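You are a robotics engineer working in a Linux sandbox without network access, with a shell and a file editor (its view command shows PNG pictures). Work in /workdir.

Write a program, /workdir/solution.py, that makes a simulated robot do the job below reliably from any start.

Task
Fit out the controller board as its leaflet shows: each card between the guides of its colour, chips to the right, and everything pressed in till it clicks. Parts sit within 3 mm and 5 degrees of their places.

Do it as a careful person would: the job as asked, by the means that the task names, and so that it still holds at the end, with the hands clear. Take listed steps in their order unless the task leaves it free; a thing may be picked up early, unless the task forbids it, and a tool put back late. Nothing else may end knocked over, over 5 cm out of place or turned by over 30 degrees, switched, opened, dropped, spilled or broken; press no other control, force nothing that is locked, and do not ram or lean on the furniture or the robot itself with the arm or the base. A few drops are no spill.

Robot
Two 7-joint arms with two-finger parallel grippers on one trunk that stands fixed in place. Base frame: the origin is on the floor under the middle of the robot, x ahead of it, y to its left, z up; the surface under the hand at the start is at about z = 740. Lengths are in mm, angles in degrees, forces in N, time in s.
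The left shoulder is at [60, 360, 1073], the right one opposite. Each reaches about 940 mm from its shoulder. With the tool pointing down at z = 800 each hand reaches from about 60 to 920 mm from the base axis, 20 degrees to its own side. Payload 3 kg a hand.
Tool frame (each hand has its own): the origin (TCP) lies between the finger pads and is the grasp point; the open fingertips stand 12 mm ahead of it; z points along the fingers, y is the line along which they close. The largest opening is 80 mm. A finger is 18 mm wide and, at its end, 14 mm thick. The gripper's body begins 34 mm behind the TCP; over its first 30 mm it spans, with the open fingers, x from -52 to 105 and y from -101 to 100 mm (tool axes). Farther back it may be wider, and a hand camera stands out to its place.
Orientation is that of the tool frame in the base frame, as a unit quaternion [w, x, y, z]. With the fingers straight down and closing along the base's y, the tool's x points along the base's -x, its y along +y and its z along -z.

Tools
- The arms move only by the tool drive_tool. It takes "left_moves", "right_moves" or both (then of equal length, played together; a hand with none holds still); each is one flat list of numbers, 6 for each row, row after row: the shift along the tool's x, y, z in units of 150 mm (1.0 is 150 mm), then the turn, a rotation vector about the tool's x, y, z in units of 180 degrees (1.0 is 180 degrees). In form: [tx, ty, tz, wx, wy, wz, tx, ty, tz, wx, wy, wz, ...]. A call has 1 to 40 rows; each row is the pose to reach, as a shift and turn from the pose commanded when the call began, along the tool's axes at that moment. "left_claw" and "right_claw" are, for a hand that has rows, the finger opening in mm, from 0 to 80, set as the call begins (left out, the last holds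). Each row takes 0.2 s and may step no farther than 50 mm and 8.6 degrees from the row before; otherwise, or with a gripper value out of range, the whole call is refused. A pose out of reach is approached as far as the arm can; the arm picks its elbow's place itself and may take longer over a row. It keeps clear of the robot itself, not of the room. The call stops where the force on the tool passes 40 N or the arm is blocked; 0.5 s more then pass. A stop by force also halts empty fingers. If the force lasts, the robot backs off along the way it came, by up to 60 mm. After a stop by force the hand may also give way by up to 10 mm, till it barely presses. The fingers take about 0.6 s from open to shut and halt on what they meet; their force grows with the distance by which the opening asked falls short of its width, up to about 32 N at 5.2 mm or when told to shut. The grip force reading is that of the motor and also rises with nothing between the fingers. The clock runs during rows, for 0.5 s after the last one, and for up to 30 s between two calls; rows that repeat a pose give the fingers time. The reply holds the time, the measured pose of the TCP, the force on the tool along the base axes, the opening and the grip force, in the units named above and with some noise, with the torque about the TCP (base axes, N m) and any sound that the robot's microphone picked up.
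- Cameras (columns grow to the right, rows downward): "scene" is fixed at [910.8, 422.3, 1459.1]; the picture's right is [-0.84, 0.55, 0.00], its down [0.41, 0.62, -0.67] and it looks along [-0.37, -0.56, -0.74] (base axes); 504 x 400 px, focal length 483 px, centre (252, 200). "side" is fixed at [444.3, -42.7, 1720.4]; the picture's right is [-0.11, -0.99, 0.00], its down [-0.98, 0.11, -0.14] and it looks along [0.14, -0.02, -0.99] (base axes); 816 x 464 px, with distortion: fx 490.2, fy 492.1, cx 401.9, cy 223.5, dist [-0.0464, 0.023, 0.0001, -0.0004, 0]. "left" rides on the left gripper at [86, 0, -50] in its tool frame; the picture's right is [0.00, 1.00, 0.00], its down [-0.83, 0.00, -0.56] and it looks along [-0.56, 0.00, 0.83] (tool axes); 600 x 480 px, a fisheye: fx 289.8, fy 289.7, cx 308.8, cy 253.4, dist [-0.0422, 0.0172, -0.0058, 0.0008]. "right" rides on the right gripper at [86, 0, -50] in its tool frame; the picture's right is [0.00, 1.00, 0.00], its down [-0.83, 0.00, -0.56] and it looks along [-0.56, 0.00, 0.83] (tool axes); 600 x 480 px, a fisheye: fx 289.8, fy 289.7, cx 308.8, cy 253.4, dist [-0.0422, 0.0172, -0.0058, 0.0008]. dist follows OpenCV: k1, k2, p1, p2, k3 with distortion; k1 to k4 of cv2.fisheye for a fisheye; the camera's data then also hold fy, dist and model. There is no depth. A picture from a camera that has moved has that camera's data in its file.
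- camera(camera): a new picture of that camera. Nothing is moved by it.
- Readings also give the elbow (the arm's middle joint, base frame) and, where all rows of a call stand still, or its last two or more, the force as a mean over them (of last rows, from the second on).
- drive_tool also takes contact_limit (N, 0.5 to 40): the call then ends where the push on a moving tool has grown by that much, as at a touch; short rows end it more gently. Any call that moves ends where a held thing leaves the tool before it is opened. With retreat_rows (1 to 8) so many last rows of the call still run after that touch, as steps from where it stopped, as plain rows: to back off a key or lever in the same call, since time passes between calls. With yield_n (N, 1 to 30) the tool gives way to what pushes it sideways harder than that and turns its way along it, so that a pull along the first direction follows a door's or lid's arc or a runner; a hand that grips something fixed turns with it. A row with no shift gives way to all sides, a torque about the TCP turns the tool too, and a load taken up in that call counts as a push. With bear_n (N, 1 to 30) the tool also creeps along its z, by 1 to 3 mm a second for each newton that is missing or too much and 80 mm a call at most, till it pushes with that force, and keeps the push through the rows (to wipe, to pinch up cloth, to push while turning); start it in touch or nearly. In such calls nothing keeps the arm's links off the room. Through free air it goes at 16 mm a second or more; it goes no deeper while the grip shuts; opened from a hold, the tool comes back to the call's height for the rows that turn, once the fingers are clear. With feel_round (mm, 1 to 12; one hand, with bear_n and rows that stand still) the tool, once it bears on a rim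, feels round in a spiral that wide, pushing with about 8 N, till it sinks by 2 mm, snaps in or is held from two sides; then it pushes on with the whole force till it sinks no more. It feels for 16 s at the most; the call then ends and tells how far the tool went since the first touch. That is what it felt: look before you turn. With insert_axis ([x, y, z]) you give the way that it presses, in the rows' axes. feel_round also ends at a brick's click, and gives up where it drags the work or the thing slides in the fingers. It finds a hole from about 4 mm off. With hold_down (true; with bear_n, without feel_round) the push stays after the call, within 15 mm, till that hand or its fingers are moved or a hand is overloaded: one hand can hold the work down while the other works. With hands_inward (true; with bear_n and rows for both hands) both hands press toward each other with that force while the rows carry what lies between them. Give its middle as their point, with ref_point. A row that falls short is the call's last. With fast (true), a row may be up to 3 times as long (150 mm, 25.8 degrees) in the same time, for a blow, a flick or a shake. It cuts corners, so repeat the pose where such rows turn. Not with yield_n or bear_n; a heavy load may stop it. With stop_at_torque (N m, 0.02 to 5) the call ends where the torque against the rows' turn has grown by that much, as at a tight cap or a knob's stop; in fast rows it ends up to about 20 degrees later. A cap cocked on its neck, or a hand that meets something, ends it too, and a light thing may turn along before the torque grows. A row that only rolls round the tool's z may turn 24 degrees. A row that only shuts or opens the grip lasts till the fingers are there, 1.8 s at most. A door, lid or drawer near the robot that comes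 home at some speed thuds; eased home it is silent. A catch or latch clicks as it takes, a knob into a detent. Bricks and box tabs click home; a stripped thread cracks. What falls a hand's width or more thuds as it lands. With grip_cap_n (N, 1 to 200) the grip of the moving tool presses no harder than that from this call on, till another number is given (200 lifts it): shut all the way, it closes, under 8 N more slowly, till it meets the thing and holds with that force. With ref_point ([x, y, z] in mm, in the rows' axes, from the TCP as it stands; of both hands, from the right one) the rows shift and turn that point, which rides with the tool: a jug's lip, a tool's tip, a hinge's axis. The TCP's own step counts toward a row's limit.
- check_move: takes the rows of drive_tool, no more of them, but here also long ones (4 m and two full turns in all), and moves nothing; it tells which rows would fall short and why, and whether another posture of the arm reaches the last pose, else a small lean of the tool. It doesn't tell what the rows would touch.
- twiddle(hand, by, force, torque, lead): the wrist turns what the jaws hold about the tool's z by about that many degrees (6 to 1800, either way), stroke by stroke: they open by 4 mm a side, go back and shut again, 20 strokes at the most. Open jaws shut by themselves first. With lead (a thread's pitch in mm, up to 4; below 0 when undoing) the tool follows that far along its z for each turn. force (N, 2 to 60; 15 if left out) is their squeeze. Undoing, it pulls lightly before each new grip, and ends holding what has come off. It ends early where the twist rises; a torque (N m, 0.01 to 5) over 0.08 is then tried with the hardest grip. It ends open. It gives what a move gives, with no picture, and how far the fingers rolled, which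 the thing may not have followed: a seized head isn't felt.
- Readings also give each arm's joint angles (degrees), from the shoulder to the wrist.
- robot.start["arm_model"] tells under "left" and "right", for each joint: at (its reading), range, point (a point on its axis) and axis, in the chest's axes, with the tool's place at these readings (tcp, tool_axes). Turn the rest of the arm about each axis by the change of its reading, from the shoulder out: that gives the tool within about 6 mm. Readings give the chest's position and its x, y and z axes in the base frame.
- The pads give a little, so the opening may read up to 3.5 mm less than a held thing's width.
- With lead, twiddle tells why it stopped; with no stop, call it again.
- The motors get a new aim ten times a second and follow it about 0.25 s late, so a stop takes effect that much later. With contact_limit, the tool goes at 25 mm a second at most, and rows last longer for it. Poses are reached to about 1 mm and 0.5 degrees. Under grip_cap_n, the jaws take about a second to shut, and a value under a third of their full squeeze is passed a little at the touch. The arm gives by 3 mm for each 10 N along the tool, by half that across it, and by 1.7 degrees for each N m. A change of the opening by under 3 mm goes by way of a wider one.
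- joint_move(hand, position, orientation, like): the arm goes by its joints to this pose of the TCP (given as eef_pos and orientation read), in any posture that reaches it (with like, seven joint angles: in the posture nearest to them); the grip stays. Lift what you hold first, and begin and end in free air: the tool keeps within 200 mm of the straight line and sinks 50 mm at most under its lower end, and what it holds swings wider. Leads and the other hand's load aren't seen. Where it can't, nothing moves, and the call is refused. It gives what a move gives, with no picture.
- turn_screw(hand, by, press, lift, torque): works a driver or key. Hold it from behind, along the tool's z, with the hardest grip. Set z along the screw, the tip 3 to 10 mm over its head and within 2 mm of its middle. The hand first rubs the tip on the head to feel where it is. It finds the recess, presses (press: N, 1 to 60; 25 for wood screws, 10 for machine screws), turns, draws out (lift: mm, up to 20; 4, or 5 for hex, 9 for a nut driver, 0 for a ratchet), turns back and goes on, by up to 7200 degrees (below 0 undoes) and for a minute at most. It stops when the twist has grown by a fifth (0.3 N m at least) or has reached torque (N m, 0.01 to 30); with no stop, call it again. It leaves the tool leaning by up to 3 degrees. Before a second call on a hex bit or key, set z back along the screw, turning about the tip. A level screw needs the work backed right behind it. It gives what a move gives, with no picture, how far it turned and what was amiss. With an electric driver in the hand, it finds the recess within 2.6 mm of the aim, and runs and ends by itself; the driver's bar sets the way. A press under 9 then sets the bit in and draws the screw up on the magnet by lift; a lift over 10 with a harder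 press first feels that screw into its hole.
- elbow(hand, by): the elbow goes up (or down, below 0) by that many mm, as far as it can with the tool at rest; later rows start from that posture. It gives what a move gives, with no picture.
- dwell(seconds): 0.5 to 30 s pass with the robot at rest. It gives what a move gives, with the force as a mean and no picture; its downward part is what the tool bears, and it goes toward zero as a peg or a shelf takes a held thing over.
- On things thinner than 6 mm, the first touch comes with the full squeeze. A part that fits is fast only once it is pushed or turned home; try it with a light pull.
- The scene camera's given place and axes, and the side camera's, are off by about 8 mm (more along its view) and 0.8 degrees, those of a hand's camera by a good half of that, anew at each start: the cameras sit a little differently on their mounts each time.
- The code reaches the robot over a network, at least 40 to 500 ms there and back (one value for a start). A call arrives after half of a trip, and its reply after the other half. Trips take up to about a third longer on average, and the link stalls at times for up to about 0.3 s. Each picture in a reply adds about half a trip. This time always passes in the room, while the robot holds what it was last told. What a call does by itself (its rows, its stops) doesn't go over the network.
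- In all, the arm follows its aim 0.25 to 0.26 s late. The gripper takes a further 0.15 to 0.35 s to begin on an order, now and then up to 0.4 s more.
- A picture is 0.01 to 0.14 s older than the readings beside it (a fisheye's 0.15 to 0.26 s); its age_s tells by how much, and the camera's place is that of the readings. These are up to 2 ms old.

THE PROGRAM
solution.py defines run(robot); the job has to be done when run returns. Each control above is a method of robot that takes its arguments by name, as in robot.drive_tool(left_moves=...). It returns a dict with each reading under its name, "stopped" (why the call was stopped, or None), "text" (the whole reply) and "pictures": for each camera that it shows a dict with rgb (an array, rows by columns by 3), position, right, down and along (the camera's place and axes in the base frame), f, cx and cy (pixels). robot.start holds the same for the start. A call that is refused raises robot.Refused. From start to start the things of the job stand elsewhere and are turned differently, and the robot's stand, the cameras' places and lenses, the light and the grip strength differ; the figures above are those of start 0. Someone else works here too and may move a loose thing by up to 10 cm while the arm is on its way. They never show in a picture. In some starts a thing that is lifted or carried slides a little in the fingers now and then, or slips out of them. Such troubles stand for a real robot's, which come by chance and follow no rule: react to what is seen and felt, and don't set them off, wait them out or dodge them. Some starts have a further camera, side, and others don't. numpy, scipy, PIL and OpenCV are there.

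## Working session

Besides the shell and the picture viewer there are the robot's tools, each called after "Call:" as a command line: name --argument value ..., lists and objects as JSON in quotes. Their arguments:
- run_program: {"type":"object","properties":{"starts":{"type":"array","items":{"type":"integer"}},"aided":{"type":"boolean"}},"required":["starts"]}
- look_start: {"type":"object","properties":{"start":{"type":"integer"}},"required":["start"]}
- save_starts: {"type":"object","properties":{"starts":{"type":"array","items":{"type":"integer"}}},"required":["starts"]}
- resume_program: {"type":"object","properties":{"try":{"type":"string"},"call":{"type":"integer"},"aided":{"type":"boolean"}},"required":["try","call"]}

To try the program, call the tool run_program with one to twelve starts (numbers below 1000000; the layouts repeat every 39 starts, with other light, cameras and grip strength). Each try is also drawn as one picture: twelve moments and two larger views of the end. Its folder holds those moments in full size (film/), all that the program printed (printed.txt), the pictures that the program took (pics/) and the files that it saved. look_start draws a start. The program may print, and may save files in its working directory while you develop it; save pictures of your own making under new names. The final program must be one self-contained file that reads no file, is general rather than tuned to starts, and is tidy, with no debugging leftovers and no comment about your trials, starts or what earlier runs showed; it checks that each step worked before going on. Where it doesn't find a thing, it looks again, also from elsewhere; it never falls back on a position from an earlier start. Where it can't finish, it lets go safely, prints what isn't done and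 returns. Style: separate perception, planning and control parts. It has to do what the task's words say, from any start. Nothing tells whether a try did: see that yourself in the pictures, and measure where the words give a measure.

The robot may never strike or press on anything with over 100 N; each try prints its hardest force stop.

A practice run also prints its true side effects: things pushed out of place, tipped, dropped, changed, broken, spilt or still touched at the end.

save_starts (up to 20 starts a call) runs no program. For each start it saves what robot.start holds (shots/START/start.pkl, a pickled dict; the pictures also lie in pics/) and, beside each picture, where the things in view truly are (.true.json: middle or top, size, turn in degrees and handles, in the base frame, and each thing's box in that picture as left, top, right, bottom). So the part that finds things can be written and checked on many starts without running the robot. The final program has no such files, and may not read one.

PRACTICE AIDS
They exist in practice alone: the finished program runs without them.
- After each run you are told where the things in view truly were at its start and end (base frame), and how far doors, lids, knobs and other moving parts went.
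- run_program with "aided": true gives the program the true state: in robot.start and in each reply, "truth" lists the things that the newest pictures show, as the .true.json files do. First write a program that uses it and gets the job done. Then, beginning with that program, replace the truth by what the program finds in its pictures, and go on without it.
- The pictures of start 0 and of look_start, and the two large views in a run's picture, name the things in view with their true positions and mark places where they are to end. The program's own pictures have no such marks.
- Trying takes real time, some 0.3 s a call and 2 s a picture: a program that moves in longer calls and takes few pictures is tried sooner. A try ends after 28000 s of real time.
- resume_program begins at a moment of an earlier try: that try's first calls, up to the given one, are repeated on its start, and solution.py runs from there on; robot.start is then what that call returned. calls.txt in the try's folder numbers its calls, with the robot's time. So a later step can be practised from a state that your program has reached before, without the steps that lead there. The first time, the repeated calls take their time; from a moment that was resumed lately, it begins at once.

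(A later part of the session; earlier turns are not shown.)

```bash
cd /workdir; for d in $(ls -d runs/* | tail -3); do echo == $d; stat -c %y $d/printed.txt $d/solution.py; cut -c1-420 $d/printed.txt; done
```

```text
== runs/009_start0
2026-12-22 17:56:53.314460634 +0000
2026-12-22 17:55:26.702314804 +0000
   1.9 jump       [558.4  71.8 880.1] err [ 0.4 -0.2  0.1] [0.1 0.1 0.1] F [-0.7, -0.4, -0.8] w 80.0 0.0
       q [ 30.  20.   0. 122.  -0.  38.  31.] got [ 29.  20.   1. 122.  -1.  38.  32.] maxdq 32.0 ikerr 0.0
   3.0 go         [557.5  72.7 841.3] err [0. 0. 0.] [0. 0. 0.] F [-1.0, 1.4, 4.9] w 37.0 0.1 stops so far: 1, the hardest at 40 N stopped in row 3 (left hand): the force on the tool passed its limit at 40 N (the readings are from after the stop); the commanded pose is now the measured one
   4.0 trim       [558.7  70.4 841.2] err [0. 0. 0.] [0. 0. 0.] F [-0.9, -0.3, 5.9] w 37.6 0.0 stops so far: 2, the hardest at 47 N stopped in row 1 (left hand): the force on the tool passed its limit at 47 N (the readings are from after the stop); the commanded pose is now the measured one
   5.0 trim       [560.3  69.3 841.4] err [0. 0. 0.] [0. 0. 0.] F [0.3, -0.2, 4.6] w 37.6 0.1 stops so far: 3, the hardest at 47 N stopped in row 1 (left hand): the force on the tool passed its limit at 46 N (the readings are from after the stop); the commanded pose is now the measured one
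   6.0 trim       [561.4  68.7 841.1] err [0. 0. 0.] [0. 0. 0.] F [-0.5, 1.5, 7.9] w 37.6 0.0 stops so far: 4, the hardest at 47 N stopped in row 1 (left hand): the force on the tool passed its limit at 46 N (the readings are from after the stop); the commanded pose is now the measured one
   7.2 close      [561.9  67.7 841.4] err [ 0.5 -1.   0.3] [ 0.  -0.1 -0.1] F [3.0, 0.8, 6.0] w 0.0 22.5 stops so far: 4, the hardest at 47 N
   8.4 go         [560.1  68.5 920.2] err [-1.3 -0.2 -0.9] [0. 0. 0.] F [-0.5, -0.4, 0.4] w 0.0 23.1 stops so far: 4, the hardest at 47 N
  10.4 jump       [737.6 136.6 904.5] err [-0.4  0.2 -0.5] [-0.2  0.1  0.1] F [-0.6, 1.0, 1.2] w 0.0 22.7 stops so far: 4, the hardest at 47 N
       q [18. 39.  0. 86. -0. 55. 18.] got [19. 39. -0. 86.  1. 55. 18.] maxdq 35.0 ikerr 0.0
  11.1 go         [737.3 136.4 885.8] err [-0.7  0.   0.8] [-0.2 -0.1  0.1] F [0.2, -0.7, 1.4] w 0.0 23.0 stops so far: 4, the hardest at 47 N
  11.9 trim       [738.2 136.8 884.5] err [-0.5  0.4  0.3] [ 0.1  0.  -0.2] F [-0.6, 0.0, -0.1] w 0.0 22.7 stops so far: 4, the hardest at 47 N
  12.7 trim       [739.  136.3 885.3] err [0.5 0.3 0.6] [ 0.1 -0.3  0. ] F [-0.1, -1.0, 0.1] w 0.0 23.3 stops so far: 4, the hardest at 47 N
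  13.5 trim       [737.4 135.8 884.2] err [-0.1 -0.3 -0.2] [-0.   0.1  0.1] F [-0.7, -0.3, -0.8] w 0.0 22.8 stops so far: 4, the hardest at 47 N
  16.8 touch      [737.5 135.6 822. ] err [ 0.  -0.5 -0.4] [-0.   0.1  0.1] F [-0.3, -0.5, -0.5] w 0.0 23.2 stops so far: 4, the hardest at 47 N
  24.2 feel       [737.6 137.7 775.4] err [0. 0. 0.] [0. 0. 0.] F [-0.8, 1.6, 2.9] w 0.0 23.7 the left tool went since the first touch: [0.1, 1.8, 0.0] stops so far: 5, the hardest at 47 N stopped in row 2 (left hand): the force on the tool passed its limit at 40 N (the readings are from after the stop); the commanded pose is now the measured one
  25.7 pull       [738.  137.8 779. ] err [ 0.4  0.1 -0.4] [-0.1  0.1 -0. ] F [0.2, 0.9, 0.1] w 0.0 0.0 stops so far: 5, the hardest at 47 N
  26.9 go         [738.  137.7 779. ] err [ 0.4  0.  -0.4] [-0.1  0.1 -0. ] F [0.8, 0.2, -0.5] w 29.8 0.0 stops so far: 5, the hardest at 47 N
  28.0 go         [737.4 136.6 859.6] err [-0.2 -1.1  0.2] [-0.   0.1 -0. ] F [0.2, 0.1, 0.5] w 29.8 0.0 stops so far: 5, the hardest at 47 N
      TRUTH white circuit card [558.0, 70.0, 787.0] -89.0 3 [745.0, 829.0]
  30.9 jump       [ 450.   350.2 1000. ] err [0.  0.2 0. ] [-0.2 -0.1  0. ] F [0.6, 0.1, -0.3] w 29.8 0.0 stops so far: 5, the hardest at 47 N
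       q [  1. -22.  -0. 153.  -0.  49.   1.] got [  2. -22.  -0. 153.   0.  49.   1.] maxdq 67.0 ikerr 0.0
  33.0 jump       [456.7 -82.9 850.2] err [-0.3  0.1  0.2] [ 0.1 -0.2  0.2] F [0.0, 0.6, -0.1] w 80.2 0.1 stops so far: 5, the hardest at 47 N
       q [ 35.  13.   0. 141.  -0.  27. -51.] got [ 34.  13.   1. 141.  -1.  26. -51.] maxdq 57.0 ikerr 0.0
  34.2 go         [457.3 -82.5 777.6] err [0.3 0.5 0.6] [-0.1 -0.1  0.1] F [-0.4, 0.5, 0.2] w 39.9 0.2 stops so far: 5, the hardest at 47 N
  35.1 trim       [456.8 -83.3 776.4] err [0.1 0.2 0. ] [-0.2 -0.2  0.2] F [-0.5, 0.1, 0.1] w 39.9 0.0 stops so far: 5, the hardest at 47 N
  35.9 trim       [457.  -82.2 777.2] err [0.1 1.  0.2] [-0.1  0.1 -0.1] F [0.1, 0.3, 0.2] w 39.9 0.0 stops so far: 5, the hardest at 47 N
  36.7 trim       [456.6 -83.3 776.9] err [-0.3  0.7  0.1] [ 0.   0.3 -0.3] F [0.1, -1.0, 0.2] w 39.9 0.1 stops so far: 5, the hardest at 47 N
  37.9 close      [456.7 -83.5 776.9] err [-0.2  0.5  0.1] [-0.2  0.   0. ] F [0.0, 0.3, 0.2] w 20.7 31.8 stops so far: 5, the hardest at 47 N
  38.9 go         [457.1 -84.2 855.3] err [ 0.2 -0.2 -1.5] [-0.2  0.1  0. ] F [0.2, -0.3, -0.5] w 20.7 32.0 stops so far: 5, the hardest at 47 N
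  41.9 jump       [ 762.7 -104.1  859.7] err [-0.3  0.3 -0.3] [ 0.   0.  -0.1] F [0.5, 0.3, -0.3] w 20.7 32.0 stops so far: 5, the hardest at 47 N
       q [20. 50.  0. 74. -0. 56. 20.] got [20. 50.  0. 74. -0. 56. 20.] maxdq 70.0 ikerr 0.0
  43.0 go         [ 762.5 -104.8  808.4] err [-0.5 -0.4 -0.1] [0. 0. 0.] F [-0.3, -0.5, -1.0] w 20.7 31.7 stops so far: 5, the hardest at 47 N
  43.8 trim       [ 762.9 -104.1  808.6] err [-0.6 -0.1  0. ] [0. 0. 0.] F [-0.3, -0.7, 0.1] w 20.7 32.4 stops so far: 5, the hardest at 47 N
  44.5 trim       [ 763.  -104.1  808.7] err [-0.6  0.2  0.2] [0. 0. 0.] F [-0.1, 0.6, -0.7] w 20.7 31.8 stops so far: 5, the hardest at 47 N
  45.3 trim       [ 763.7 -104.4  808.4] err [0.1 0.2 0.1] [0. 0. 0.] F [0.8, -0.4, -0.3] w 20.7 31.4 stops so far: 5, the hardest at 47 N
  47.0 touch      [ 763.3 -104.9  801.7] err [0. 0. 0.] [0. 0. 0.] F [0.1, -0.4, 0.4] w 20.7 32.4 stops so far: 5, the hardest at 47 N stopped in row 4 (right hand): the force on the tool changed by as much as was asked; the commanded pose now lies on the row's line, as far along as the tool got
  50.2 feel       [ 762.4 -104.7  791.9] err [0. 0. 0.] [0. 0. 0.] F [0.0, -0.2, -0.8] w 20.7 32.0 the right tool went since the first touch: [-1.0, 0.0, -9.6] heard: snap stops so far: 5, the hardest at 47 N stopped in row 2 (right hand): it sank and bears again, or is held from two sides; the commanded pose is now the measured one
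  51.8 pull       [ 762.4 -104.7  791.9] err [0. 0. 0.] [0. 0. 0.] F [-0.1, -0.3, -0.3] w 20.7 31.8 stops so far: 5, the hardest at 47 N stopped in row 4 (right hand): the force on the tool changed by as much as was asked; the commanded pose now lies on the row's line, as far along as the tool got
  53.1 open       [ 762.4 -104.6  791.9] err [0.  0.1 0. ] [0. 0. 0.] F [-0.1, 0.2, 0.2] w 29.4 0.1 stops so far: 5, the hardest at 47 N
  54.1 go         [ 762.3 -104.7  871.7] err [-0.1  0.  -0.2] [0. 0. 0.] F [0.5, -0.2, -0.8] w 29.4 0.0 stops so far: 5, the hardest at 47 N
      TRUTH relay [763.0, -105.0, 777.0] -90.0 0 [755.0, 799.0]
      TRUTH relay [438.0, 124.0, 762.0] 49.0 0 [740.0, 784.0]
real 85.75242304801941
== runs/009_start39
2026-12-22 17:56:18.806795759 +0000
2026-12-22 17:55:28.095871031 +0000
   2.6 jump       [ 450.8  349.8 1000. ] err [ 0.8 -0.2  0. ] [0.  0.1 0.2] F [-0.3, 0.2, 0.0] w 80.0 0.1
       q [  1. -22.  -0. 153.  -0.  49.   1.] got [  2. -22.  -0. 153.  -0.  49.   2.] maxdq 32.0 ikerr 0.0
   5.9 jump       [ 519.8 -329.6  820. ] err [-0.2  0.4  0. ] [-0.2  0.3  0.2] F [-0.2, 0.0, 0.2] w 79.9 0.1
       q [  4.  15.  -0. 145.   0.  21. -86.] got [  4.  15.   0. 144.  -0.  21. -86.] maxdq 99.0 ikerr 0.0
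   7.4 go         [ 519.7 -329.6  820.1] err [-0.3  0.4  0.1] [-0.2  0.3  0.2] F [0.4, 0.4, 0.0] w 0.2 21.8
   8.4 go         [ 519.8 -330.6  796.2] err [-0.2 -0.6  1.2] [-0.1  0.2  0. ] F [-0.3, -0.9, -0.1] w 0.2 22.3
  11.2 touch0     [ 519.4 -330.2  752.4] err [0. 0. 0.] [0. 0. 0.] F [-0.8, -0.3, 1.3] w 0.2 22.2 stopped in row 10 (right hand): the force on the tool changed by as much as was asked; the commanded pose now lies on the row's line, as far along as the tool got
  12.3 go         [ 520.1 -329.2  801.7] err [ 0.7  1.  -0.7] [ 0.  -0.3  0. ] F [0.3, -0.4, -0.8] w 0.2 22.5
  14.5 jump       [ 520.  -330.2  820.1] err [ 0.  -0.2  0.1] [ 0.3 -0.  -0.1] F [-0.7, -0.4, 0.0] w 0.2 22.0
       q [ 10.  18.  -0. 137. -48.  41. -38.] got [ 10.  18.  -0. 137. -48.  41. -39.] maxdq 47.0 ikerr 0.0
  15.4 go         [ 520. -331.  795.] err [ 0. -1.  0.] [ 0.2 -0.  -0.1] F [0.2, -0.1, 0.9] w 0.2 22.2
  18.4 touch-30   [ 519.7 -328.3  755.2] err [0. 0. 0.] [0. 0. 0.] F [0.5, -0.5, -0.4] w 0.2 22.2 stopped in row 11 (right hand): the force on the tool changed by as much as was asked; the commanded pose now lies on the row's line, as far along as the tool got
  19.5 go         [ 519.3 -329.4  803.2] err [-0.4 -1.1 -2. ] [-0.4 -0.2  0.2] F [-0.7, -0.6, 0.0] w 0.2 22.2
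  20.8 jump       [ 520.2 -330.1  820.3] err [ 0.2 -0.1  0.3] [-0.  -0.  -0.1] F [-0.1, 0.3, 0.6] w 0.2 22.1
       q [ 14.  21.  -0. 134. -53.  51. -32.] got [ 15.  21.  -1. 134. -52.  51. -32.] maxdq 11.0 ikerr 0.0
  21.7 go         [ 520.7 -329.6  793.6] err [ 0.7  0.4 -1.4] [-0.1  0.  -0.1] F [0.7, 0.3, -0.5] w 0.2 22.4
  24.6 touch-40   [ 519.1 -329.6  755.2] err [0. 0. 0.] [0. 0. 0.] F [0.1, -0.9, -0.2] w 0.2 22.8 stopped in row 11 (right hand): the force on the tool changed by as much as was asked; the commanded pose now lies on the row's line, as far along as the tool got
  25.7 go         [ 519.3 -330.4  805.3] err [ 0.2 -0.8  0.1] [ 0.2 -0.1  0.1] F [0.5, -0.4, -1.0] w 0.2 21.9
  27.0 jump       [ 519.8 -329.5  820. ] err [-0.2  0.5  0. ] [-0.1  0.2 -0.2] F [0.0, -0.4, -0.1] w 0.2 22.1
       q [ 18.  24.  -0. 131. -56.  61. -27.] got [ 20.  24.  -2. 131. -55.  61. -28.] maxdq 11.0 ikerr 0.0
  27.9 go         [ 520.8 -330.2  794.9] err [ 0.8 -0.2 -0.1] [-0.2  0.1 -0.2] F [-0.9, 0.4, 1.0] w 0.2 22.8
  30.6 touch-50   [ 519.6 -329.7  754.7] err [0. 0. 0.] [0. 0. 0.] F [-0.7, 0.0, -0.6] w 0.2 22.2 stopped in row 10 (right hand): the force on the tool changed by as much as was asked; the commanded pose now lies on the row's line, as far along as the tool got
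  31.8 go         [ 520.7 -328.9  804.6] err [ 1.1  0.8 -0.1] [ 0.2 -0.   0.3] F [0.0, 0.4, -0.5] w 0.2 22.6
  34.0 jump       [ 483.6 -330.6  768.2] err [0. 0. 0.] [0. 0. 0.] F [-0.9, -0.2, -0.4] w 0.2 22.3 stops so far: 1, the hardest at 40 N stopped (right hand): the force on the tool passed its limit at 40 N (the readings are from after the stop); the commanded pose is now the measured one
       q [ 79.  44. -59. 137.  -8.  37. 119.] got [ 35.  32. -16. 131. -42.  54.  13.] maxdq 145.0 ikerr 0.0
  35.2 go         [ 519.8 -330.1  794.7] err [-0.2 -0.1 -0.3] [-0.1 -0.1  0.1] F [0.3, -0.3, -0.1] w 0.2 0.1 stops so far: 1, the hardest at 40 N
  37.4 touch45    [ 520.6 -330.2  768.2] err [0. 0. 0.] [0. 0. 0.] F [-0.6, 0.7, 0.4] w 0.2 0.0 stops so far: 1, the hardest at 40 N stopped in row 7 (right hand): the force on the tool changed by as much as was asked; the commanded pose now lies on the row's line, as far along as the tool got
  38.5 go         [ 517.4 -331.4  817.6] err [-3.2 -1.2 -0.6] [-0.   0.1  0.1] F [0.1, -0.4, -0.9] w 0.2 0.1 stops so far: 1, the hardest at 40 N
  40.5 jump       [ 493.6 -330.8  785.5] err [0. 0. 0.] [0. 0. 0.] F [0.1, -0.5, 2.3] w 0.2 0.0 stops so far: 2, the hardest at 40 N stopped (right hand): the force on the tool passed its limit at 40 N (the readings are from after the stop); the commanded pose is now the measured one
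       q [ 85.  54. -61. 133.  -4.  43. 119.] got [ 44.  33. -26. 129. -33.  57.  30.] maxdq 112.0 ikerr 0.0
  41.5 go         [ 521.1 -330.8  795. ] err [ 1.1 -0.8  0. ] [-0.4  0.1  0.1] F [0.4, -0.2, 1.0] w 0.2 0.1 stops so far: 2, the hardest at 40 N
  43.0 touch55    [ 520.5 -331.3  786. ] err [0. 0. 0.] [0. 0. 0.] F [-0.1, -0.5, -0.5] w 0.2 0.1 stops so far: 2, the hardest at 40 N stopped in row 4 (right hand): the force on the tool changed by as much as was asked; the commanded pose now lies on the row's line, as far along as the tool got
  44.1 go         [ 521.9 -329.4  836.1] err [1.4 1.9 0.1] [ 0.2 -0.1  0. ] F [-0.1, 0.2, 0.7] w 0.2 0.0 stops so far: 2, the hardest at 40 N
  45.9 jump       [ 496.5 -329.7  797.3] err [0. 0. 0.] [0. 0. 0.] F [0.1, 0.0, 0.8] w 0.2 0.0 stops so far: 3, the hardest at 40 N stopped (right hand): the force on the tool passed its limit at 40 N (the readings are from after the stop); the commanded pose is now the measured one
       q [ 89.  64. -62. 130.  -2.  49. 119.] got [ 54.  37. -34. 127. -26.  60.  46.] maxdq 94.0 ikerr 0.0
  46.9 go         [ 503.2 -330.1  796.8] err [0. 0. 0.] [0. 0. 0.] F [-1.3, -0.6, 0.2] w 0.2 0.0 stops so far: 4, the hardest at 40 N stopped in row 1 (right hand): the force on the tool passed its limit at 40 N (the readings are from after the stop); the commanded pose is now the measured one
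  48.0 touch65    [ 503.2 -329.9  796.9] err [0. 0. 0.] [0. 0. 0.] F [0.4, -0.5, -0.5] w 0.2 0.1 stops so far: 4, the hardest at 40 N stopped in row 2 (right hand): the force on the tool changed by as much as was asked; the commanded pose now lies on the row's line, as far along as the tool got
  49.2 go         [ 499.3 -328.7  844.9] err [-3.9  1.2 -2. ] [-0.2  0.   0. ] F [0.1, -0.9, -0.1] w 0.2 0.0 stops so far: 4, the hardest at 40 N
real 49.75886559486389
== runs/009_start78
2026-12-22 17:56:42.306460231 +0000
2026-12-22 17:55:21.357696973 +0000
   2.1 jump       [449.6 350.4 999.7] err [-0.4  0.4 -0.3] [-0.1  0.1  0.1] F [-0.6, 0.2, 0.4] w 79.8 0.0
       q [  1. -22.   0. 153.  -0.  49.   1.] got [  2. -22.  -0. 153.   0.  49.   2.] maxdq 47.0 ikerr 0.0
   3.6 jump       [ 402.9 -237.   850. ] err [-0.1  0.   0. ] [0. 0. 0.] F [0.1, 0.5, 0.8] w 79.9 0.1
       q [ 20.  -2.   0. 163.   0.  19.  20.] got [ 17.  -2.   2. 163.   0.  19.  20.] maxdq 30.0 ikerr 0.0
   5.3 go         [ 404.3 -238.4  776.6] err [ 1.3 -1.4 -2.4] [0.  0.  0.1] F [1.0, -1.2, 0.2] w 49.9 0.1
   6.1 trim       [ 402.5 -236.7  779.6] err [ 0.8 -1.1 -1.8] [0.  0.  0.1] F [0.5, -1.6, -0.5] w 49.9 0.0
   6.8 trim       [ 403.6 -237.3  779.7] err [ 1.4 -1.4 -1.1] [0.  0.  0.1] F [0.6, -0.3, -0.3] w 49.9 0.1
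   7.6 trim       [ 403.6 -237.1  779.9] err [ 2.  -1.5 -0.2] [0.  0.  0.1] F [0.4, 0.1, -0.5] w 49.9 0.1
   9.4 close      [ 403.  -236.8  779.6] err [ 1.4 -1.2 -0.5] [0.  0.  0.1] F [0.4, -0.4, -0.1] w 29.1 35.3
  10.3 go         [ 400.9 -237.1  858.8] err [-0.7 -1.5 -1.3] [0.  0.  0.1] F [1.3, 0.5, -0.3] w 29.1 34.6
  13.6 jump       [ 760.3 -153.   859.7] err [ 0.  -0.4 -0.3] [0. 0. 0.] F [0.5, -0.2, 0.6] w 29.0 35.1
       q [17. 46. -0. 81.  0. 53. 16.] got [16. 46.  0. 81. -0. 53. 17.] maxdq 83.0 ikerr 0.0
  14.7 go         [ 762.3 -152.1  807.6] err [ 1.   0.5 -0.4] [ 0.  -0.1  0. ] F [0.0, -0.6, 0.2] w 29.0 34.5
  15.4 trim       [ 760.4 -152.7  807.8] err [ 0.1  0.4 -0.6] [ 0.  -0.2  0. ] F [-0.7, -0.3, -0.6] w 29.0 34.5
  16.3 trim       [ 761.1 -152.3  807.3] err [-0.1  0.7 -1.3] [ 0.  -0.2  0. ] F [-0.6, 0.0, 0.3] w 29.0 34.7
  17.0 trim       [ 761.4 -152.6  808.7] err [ 0.   0.7 -0.6] [ 0.  -0.2  0. ] F [0.5, 0.6, -0.4] w 29.0 34.4
  18.5 touch      [ 761.  -152.7  802. ] err [0. 0. 0.] [0. 0. 0.] F [-0.3, -1.0, 0.4] w 29.0 34.5 stopped in row 4 (right hand): the force on the tool changed by as much as was asked; the commanded pose now lies on the row's line, as far along as the tool got
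  21.6 feel       [ 760.7 -152.6  792.7] err [0. 0. 0.] [0. 0. 0.] F [0.2, -0.7, -0.1] w 29.0 34.5 the right tool went since the first touch: [-0.6, -0.2, -9.2] heard: snap stopped in row 2 (right hand): it sank and bears again, or is held from two sides; the commanded pose is now the measured one
  23.0 pull       [ 760.6 -152.6  792.7] err [0. 0. 0.] [0. 0. 0.] F [-0.6, -0.2, 0.2] w 29.0 34.7 stopped in row 4 (right hand): the force on the tool changed by as much as was asked; the commanded pose now lies on the row's line, as far along as the tool got
  24.3 open       [ 760.6 -152.6  792.8] err [0.  0.  0.1] [0. 0. 0.] F [-0.1, 0.6, -0.7] w 39.7 0.0
  25.5 go         [ 760.  -154.9  870.6] err [-0.6 -2.3 -2.1] [ 0.   0.1 -0. ] F [0.6, 0.3, -1.0] w 39.7 0.0
      TRUTH capacitor [760.0, -153.0, 776.0] 34.0 0 [753.0, 799.0]
  27.6 jump       [ 648.9 -228.   850.8] err [-0.1  0.   0.8] [-0.1 -0.1  0.1] F [0.7, -0.1, -0.4] w 39.7 0.1
       q [ 13.  28.  -0. 116.   0.  37.  69.] got [ 14.  28.  -1. 116.   0.  37.  68.] maxdq 52.0 ikerr 0.0
  29.0 go         [ 650.5 -228.6  766.5] err [ 1.5 -0.6 -1.5] [-0.1  0.1  0.1] F [0.4, 0.6, -0.6] w 29.7 0.0
  29.8 trim       [ 649.1 -228.1  768.7] err [ 1.6 -0.7 -0.8] [-0.2  0.1  0.1] F [-0.5, 0.2, 0.6] w 29.7 0.1
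  30.9 close      [ 649.1 -228.1  768.5] err [ 1.6 -0.7 -1. ] [-0.2  0.1  0.1] F [0.3, 0.1, -1.0] w 13.0 35.5
  31.9 go         [ 649.8 -227.6  848.6] err [ 2.3 -0.2 -0.9] [-0.3  0.2  0.1] F [0.4, -0.1, -0.8] w 13.0 35.1
  34.2 jump       [665.  -49.4 859.9] err [ 0.   0.1 -0.1] [0.1 0.1 0.3] F [0.6, 0.4, 0.0] w 13.0 35.0
       q [ 27.  37.  -0.  96.   0.  46. 117.] got [ 28.  38.  -1.  96.   1.  46. 116.] maxdq 49.0 ikerr 0.0
  35.1 go         [665.5 -48.3 800.1] err [0.5 1.2 1.1] [0.2 0.2 0.3] F [-0.4, -0.3, 0.7] w 13.0 34.9
  35.9 trim       [663.8 -50.7 798.9] err [-0.7  0.   1. ] [-0.   0.   0.2] F [-0.3, 0.1, -0.3] w 13.0 35.0
  36.6 trim       [665.2 -49.6 798.3] err [-0.5 -0.1  0.3] [ 0.2 -0.  -0. ] F [0.8, 0.4, -0.4] w 13.0 34.6
  38.2 touch      [664.9 -49.4 791.3] err [0. 0. 0.] [0. 0. 0.] F [0.0, -0.4, -0.3] w 13.0 34.8 stopped in row 4 (right hand): the force on the tool changed by as much as was asked; the commanded pose now lies on the row's line, as far along as the tool got
  41.4 feel       [665.  -49.6 783.2] err [0. 0. 0.] [0. 0. 0.] F [1.9, 0.2, -1.1] w 13.0 34.7 the right tool went since the first touch: [0.0, -0.1, -8.0] heard: snap stopped in row 2 (right hand): it sank and bears again, or is held from two sides; the commanded pose is now the measured one
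  43.1 pull       [665.1 -49.6 783.3] err [0. 0. 0.] [0. 0. 0.] F [-1.3, -0.3, -0.9] w 13.0 34.8 stopped in row 4 (right hand): the force on the tool changed by as much as was asked; the commanded pose now lies on the row's line, as far along as the tool got
  44.2 open       [666.  -49.2 783. ] err [ 0.9  0.4 -0.3] [0. 0. 0.] F [0.1, -0.1, -0.1] w 24.9 0.0
  45.2 go         [665.4 -49.8 862.8] err [ 0.3 -0.2 -0.5] [0. 0. 0.] F [-0.4, 0.2, -0.7] w 24.9 0.0
      TRUTH green loop plug [665.0, -49.0, 774.0] -90.0 0 [755.0, 793.0]
real 79.9000461101532
```

```bash
cd /workdir; ls; cat lib0.py lib1.py kin.py cam.py truth.py mont.py
```

```text
__pycache__
ba.py
cal007.pkl
cam.py
h007.npy
kin.py
lib0.py
lib1.py
mont.py
pics
runs
shots
solution.py
start0
sweep.py
truth.py
v
import numpy as np, time, pickle
from scipy.spatial.transform import Rotation as Rot
def quat2R(q): return Rot.from_quat([q[1],q[2],q[3],q[0]]).as_matrix()
def R2quat(R):
    q=Rot.from_matrix(R).as_quat(); return [q[3],q[0],q[1],q[2]]
DOWN=np.diag([-1.,1,-1])
def Rz(a): return Rot.from_euler('z',a,degrees=True).as_matrix()
def Ry(a): return Rot.from_euler('y',a,degrees=True).as_matrix()
def Rx(a): return Rot.from_euler('x',a,degrees=True).as_matrix()
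class Arm:
    def __init__(s,robot,name):
        s.r=robot; s.n=name; st=robot.start
        s.p=np.array(st[name+'_eef_pos'],float); s.R=quat2R(st[name+'_orientation']); s.last=st
    def go(s,p,R=None,step=40,ang=7.5,hold=0,claw=None,**kw):
        p=np.array(p,float); R=s.R if R is None else R
        d=s.R.T@(p-s.p); w=Rot.from_matrix(s.R.T@R).as_rotvec(degrees=True)
        n=max(1,int(np.ceil(max(np.linalg.norm(d)/step,np.linalg.norm(w)/ang))))
        rows=[]
        for k in list(range(1,n+1))+[n]*hold: rows+=list(d*k/n/150)+list(w*k/n/180)
        a={s.n+'_moves':[float(x) for x in rows]}
        if claw is not None: a[s.n+'_claw']=claw
        r=s.r.drive_tool(**a,**kw); s.last=r
        s.p,s.R=p,R
        mp=np.array(r[s.n+'_eef_pos']); mR=quat2R(r[s.n+'_orientation'])
        print(s.n,'go',p.round(1),'->',mp,'err',(mp-p).round(1),Rot.from_matrix(mR@R.T).as_rotvec(degrees=True).round(2),'F',r[s.n+'_wrist_force'],'w',r[s.n+'_grip_width'],'t',r['t'],r['stopped'],list(r['pictures']))
        if r['stopped'] or np.linalg.norm(mp-p)>6: s.p,s.R=mp,mR; print([l for l in r['text'].split('\n') if not any(l.startswith(x) for x in ('left_','right_','chest','t:'))])
        return r
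    def shot(s,name):
        r=s.r.camera(camera=s.n); pic=r['pictures'][s.n]
        pic=dict(pic); pic['tcp']=r.get(s.n+'_eef_pos'); pic['quat']=r.get(s.n+'_orientation'); pic['width']=r.get(s.n+'_grip_width')
        pickle.dump(pic,open(name+'.pkl','wb')); return pic
def look_pose(T,dist,yaw,pitch):
    """camera axis through T; tool = Rz(yaw) Ry(pitch) DOWN ; pitch 34 = looking straight down"""
    R=Rz(yaw)@Ry(pitch)@DOWN
    al=R@np.array([-.5617,0,.8274])
    return np.array(T,float)-dist*al-R@np.array([86,0,-50.]),R
class Arm2(Arm):
    """keeps yaw/pitch so that long turns go the right way round"""
    def __init__(s,*a):
        super().__init__(*a); s.yaw=0; s.pitch=0; s.log=[]
    def to(s,p,yaw,pitch,**kw):
        p=np.array(p,float); n=int(abs(yaw-s.yaw)//150)+1; p0=s.p.copy(); y0,t0=s.yaw,s.pitch
        for k in range(1,n+1):
            r=s.go(p0+(p-p0)*k/n,Rz(y0+(yaw-y0)*k/n)@Ry(t0+(pitch-t0)*k/n)@DOWN,**kw)
            s.log.append({k:v for k,v in r.items() if k not in('pictures',)})
        s.yaw,s.pitch=yaw,pitch
        return r
    def view(s,name,T,dist,yaw,pitch,safe=870):
        p,R=look_pose(T,dist,yaw,pitch)
        if min(s.p[2],p[2])<safe:
            s.to([*s.p[:2],max(safe,s.p[2])],s.yaw,s.pitch); s.to([*p[:2],max(safe,p[2])],yaw,pitch)
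        s.to(p,yaw,pitch,hold=2); return s.shot(name)
from lib0 import *
from kin import fk
from scipy.optimize import least_squares
def ik(m,p,R,q0):
    lo,hi=np.array(m['range']).T
    def f(q):
        a,b,pts=fk(m,q); s,e,w=pts[0],pts[3],pts[4]
        n=np.cross(w-s,[0,0,1.]); n/=np.linalg.norm(n)
        return np.r_[a-p,Rot.from_matrix(b@R.T).as_rotvec(degrees=True)*5,(e-s)@n*.01,q[2]*.002]
    s=least_squares(f,np.clip(q0,lo+1,hi-1),bounds=(lo,hi)); return s.x,np.linalg.norm(s.fun[:6])
class Arm3:
    def __init__(s,robot,name):
        s.r=robot; s.n=name; s.m=robot.start['arm_model'][name]; s.note(robot.start,True)
    def note(s,r,reset=False,tag=''):
        s.last=r; s.mp=np.array(r[s.n+'_eef_pos']); s.mR=quat2R(r[s.n+'_orientation']); s.q=np.array(r[s.n+'_joint angles'])
        if reset or r['stopped']: s.p,s.R=s.mp.copy(),s.mR.copy()
        if tag:
            extra=[l for l in r['text'].split('\n') if not any(l.startswith(x) for x in ('left_','right_','chest','t:','left joints','right joints'))]
            print(f"{r['t']:6.1f} {tag:10s}",s.mp,'err',(s.mp-s.p).round(1),Rot.from_matrix(s.mR@s.R.T).as_rotvec(degrees=True).round(1),'F',r[s.n+'_wrist_force'],'w',r[s.n+'_grip_width'],r[s.n+'_grasp_force'],*extra)
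        return r
    def jump(s,p,R,q7=None):
        q0=np.array([10,30,0,110,0,50,s.q[6] if q7 is None else q7]); q,e=ik(s.m,np.array(p,float),R,q0)
        q1=s.q
        r=s.r.joint_move(hand=s.n,position=[float(x) for x in p],orientation=[float(x) for x in R2quat(R)],like=[float(x) for x in q])
        s.p,s.R=np.array(p,float),R; s.note(r,tag='jump'); print('       q',q.round(0),'got',s.q.round(0),'maxdq',abs(q-q1).max().round(),'ikerr',round(e,1))
    def go(s,p=None,R=None,step=40,ang=7.5,hold=0,claw=None,tag='go',**kw):
        p=s.p if p is None else np.array(p,float); R=s.R if R is None else R
        d=s.R.T@(p-s.p); w=Rot.from_matrix(s.R.T@R).as_rotvec(degrees=True)
        n=max(1,int(np.ceil(max(np.linalg.norm(d)/step,np.linalg.norm(w)/ang))))
        rows=[]
        for k in list(range(1,n+1))+[n]*hold: rows+=list(d*k/n/150)+list(w*k/n/180)
        a={s.n+'_moves':[float(x) for x in rows]}
        if claw is not None: a[s.n+'_claw']=claw
        r=s.r.drive_tool(**a,**kw); s.p,s.R=p,R
        return s.note(r,reset='bear_n' in kw,tag=tag)
    def trim(s,p,R):
        p=np.array(p,float)
        for i in range(3):
            e=p-s.mp
            if np.linalg.norm(e[:2])<.25: break
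            s.go(s.p+e,R@s.mR.T@s.R,tag='trim')
    def up(s,d,**kw): return s.go(s.p+[0,0,d],**kw)
    def feel(s,n=20,w=3):
        return s.go(hold=1,bear_n=n,feel_round=w,insert_axis=[float(x) for x in s.R.T@[0,0,-1.]],tag='feel')
    def shot(s,name):
        pic=dict(s.r.camera(camera=s.n)['pictures'][s.n]); pickle.dump(pic,open(name+'.pkl','wb'))
    def show(s,*names):
        for t in s.r.camera(camera='scene').get('truth',[]):
            if any(n in t['name'] for n in names): print('      TRUTH',t['name'],t['centre'],t['yaw'],t['tilt'],t['foot_top_z'])
import numpy as np
from scipy.spatial.transform import Rotation as Rot
def fk(m,q,chest=np.array([0,0,1073.])):
    R=np.eye(3); t=np.zeros(3); pts=[]
    for i in range(7):
        a=np.array(m['axis'][i]); a/=np.linalg.norm(a); p=np.array(m['point'][i])
        pts.append(R@p+t+chest)
        Ri=Rot.from_rotvec(a*np.radians(q[i]-m['at'][i])).as_matrix()
        t=R@(p-Ri@p)+t; R=R@Ri
    return R@np.array(m['tcp'])+t+chest, R@np.array(m['tool_axes']).T, np.array(pts)
import numpy as np, cv2, pickle
def load(f): return pickle.load(open(f,'rb'))
def project(pic,P):
    P=np.asarray(P,float); d=P-np.asarray(pic['position'])
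    x=d@np.asarray(pic['right']); y=d@np.asarray(pic['down']); z=d@np.asarray(pic['along'])
    if pic.get('model')=='fisheye':
        r=np.hypot(x,y)+1e-9; t=np.arctan2(r,z); k=pic['dist']; t2=t*t
        td=t*(1+t2*(k[0]+t2*(k[1]+t2*(k[2]+t2*k[3]))))
        return np.stack([pic['cx']+pic['f']*td*x/r,pic['cy']+pic['fy']*td*y/r],-1)
    a=x/z;b=y/z
    if 'dist' in pic:
        k=pic['dist']; r2=a*a+b*b; s=1+k[0]*r2+k[1]*r2*r2
        a,b=a*s,b*s
    return np.stack([pic['cx']+pic['f']*a,pic['cy']+pic.get('fy',pic['f'])*b],-1)
def plane_view(pic,o,u,v,w,h,res):
    j,i=np.meshgrid(np.arange(int(w*res))/res,np.arange(int(h*res))/res)
    P=np.asarray(o,float)+j[...,None]*np.asarray(u,float)+i[...,None]*np.asarray(v,float)
    uv=project(pic,P).astype(np.float32)
    return cv2.remap(pic['rgb'][...,::-1],uv[...,0],uv[...,1],cv2.INTER_CUBIC)
import json, os
def truth(i):
    T={}
    for c in ['scene','left','right','side']:
        f=f'shots/{i}/pics/000_{c}.true.json'
        if os.path.exists(f):
            for t in json.load(open(f))['things']: T[(t['name'],tuple(t['centre']))]=t
    return [T[k] for k in sorted(T)]
import cv2, numpy as np, sys
def mont(files, cols, out, scale=1.0, labels=None):
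    ims=[cv2.imread(f) if isinstance(f,str) else f for f in files]
    ims=[cv2.resize(i,None,fx=scale,fy=scale,interpolation=cv2.INTER_CUBIC if scale>1 else cv2.INTER_AREA) if scale!=1 else i.copy() for i in ims]
    h=max(i.shape[0] for i in ims); w=max(i.shape[1] for i in ims)
    rows=(len(ims)+cols-1)//cols
    M=np.zeros((rows*h,cols*w,3),np.uint8)
    for k,i in enumerate(ims):
        if labels: cv2.putText(i,str(labels[k]),(3,15),0,0.5,(0,255,255),1)
        M[k//cols*h:k//cols*h+i.shape[0],k%cols*w:k%cols*w+i.shape[1]]=i
    cv2.imwrite(out,M)
```

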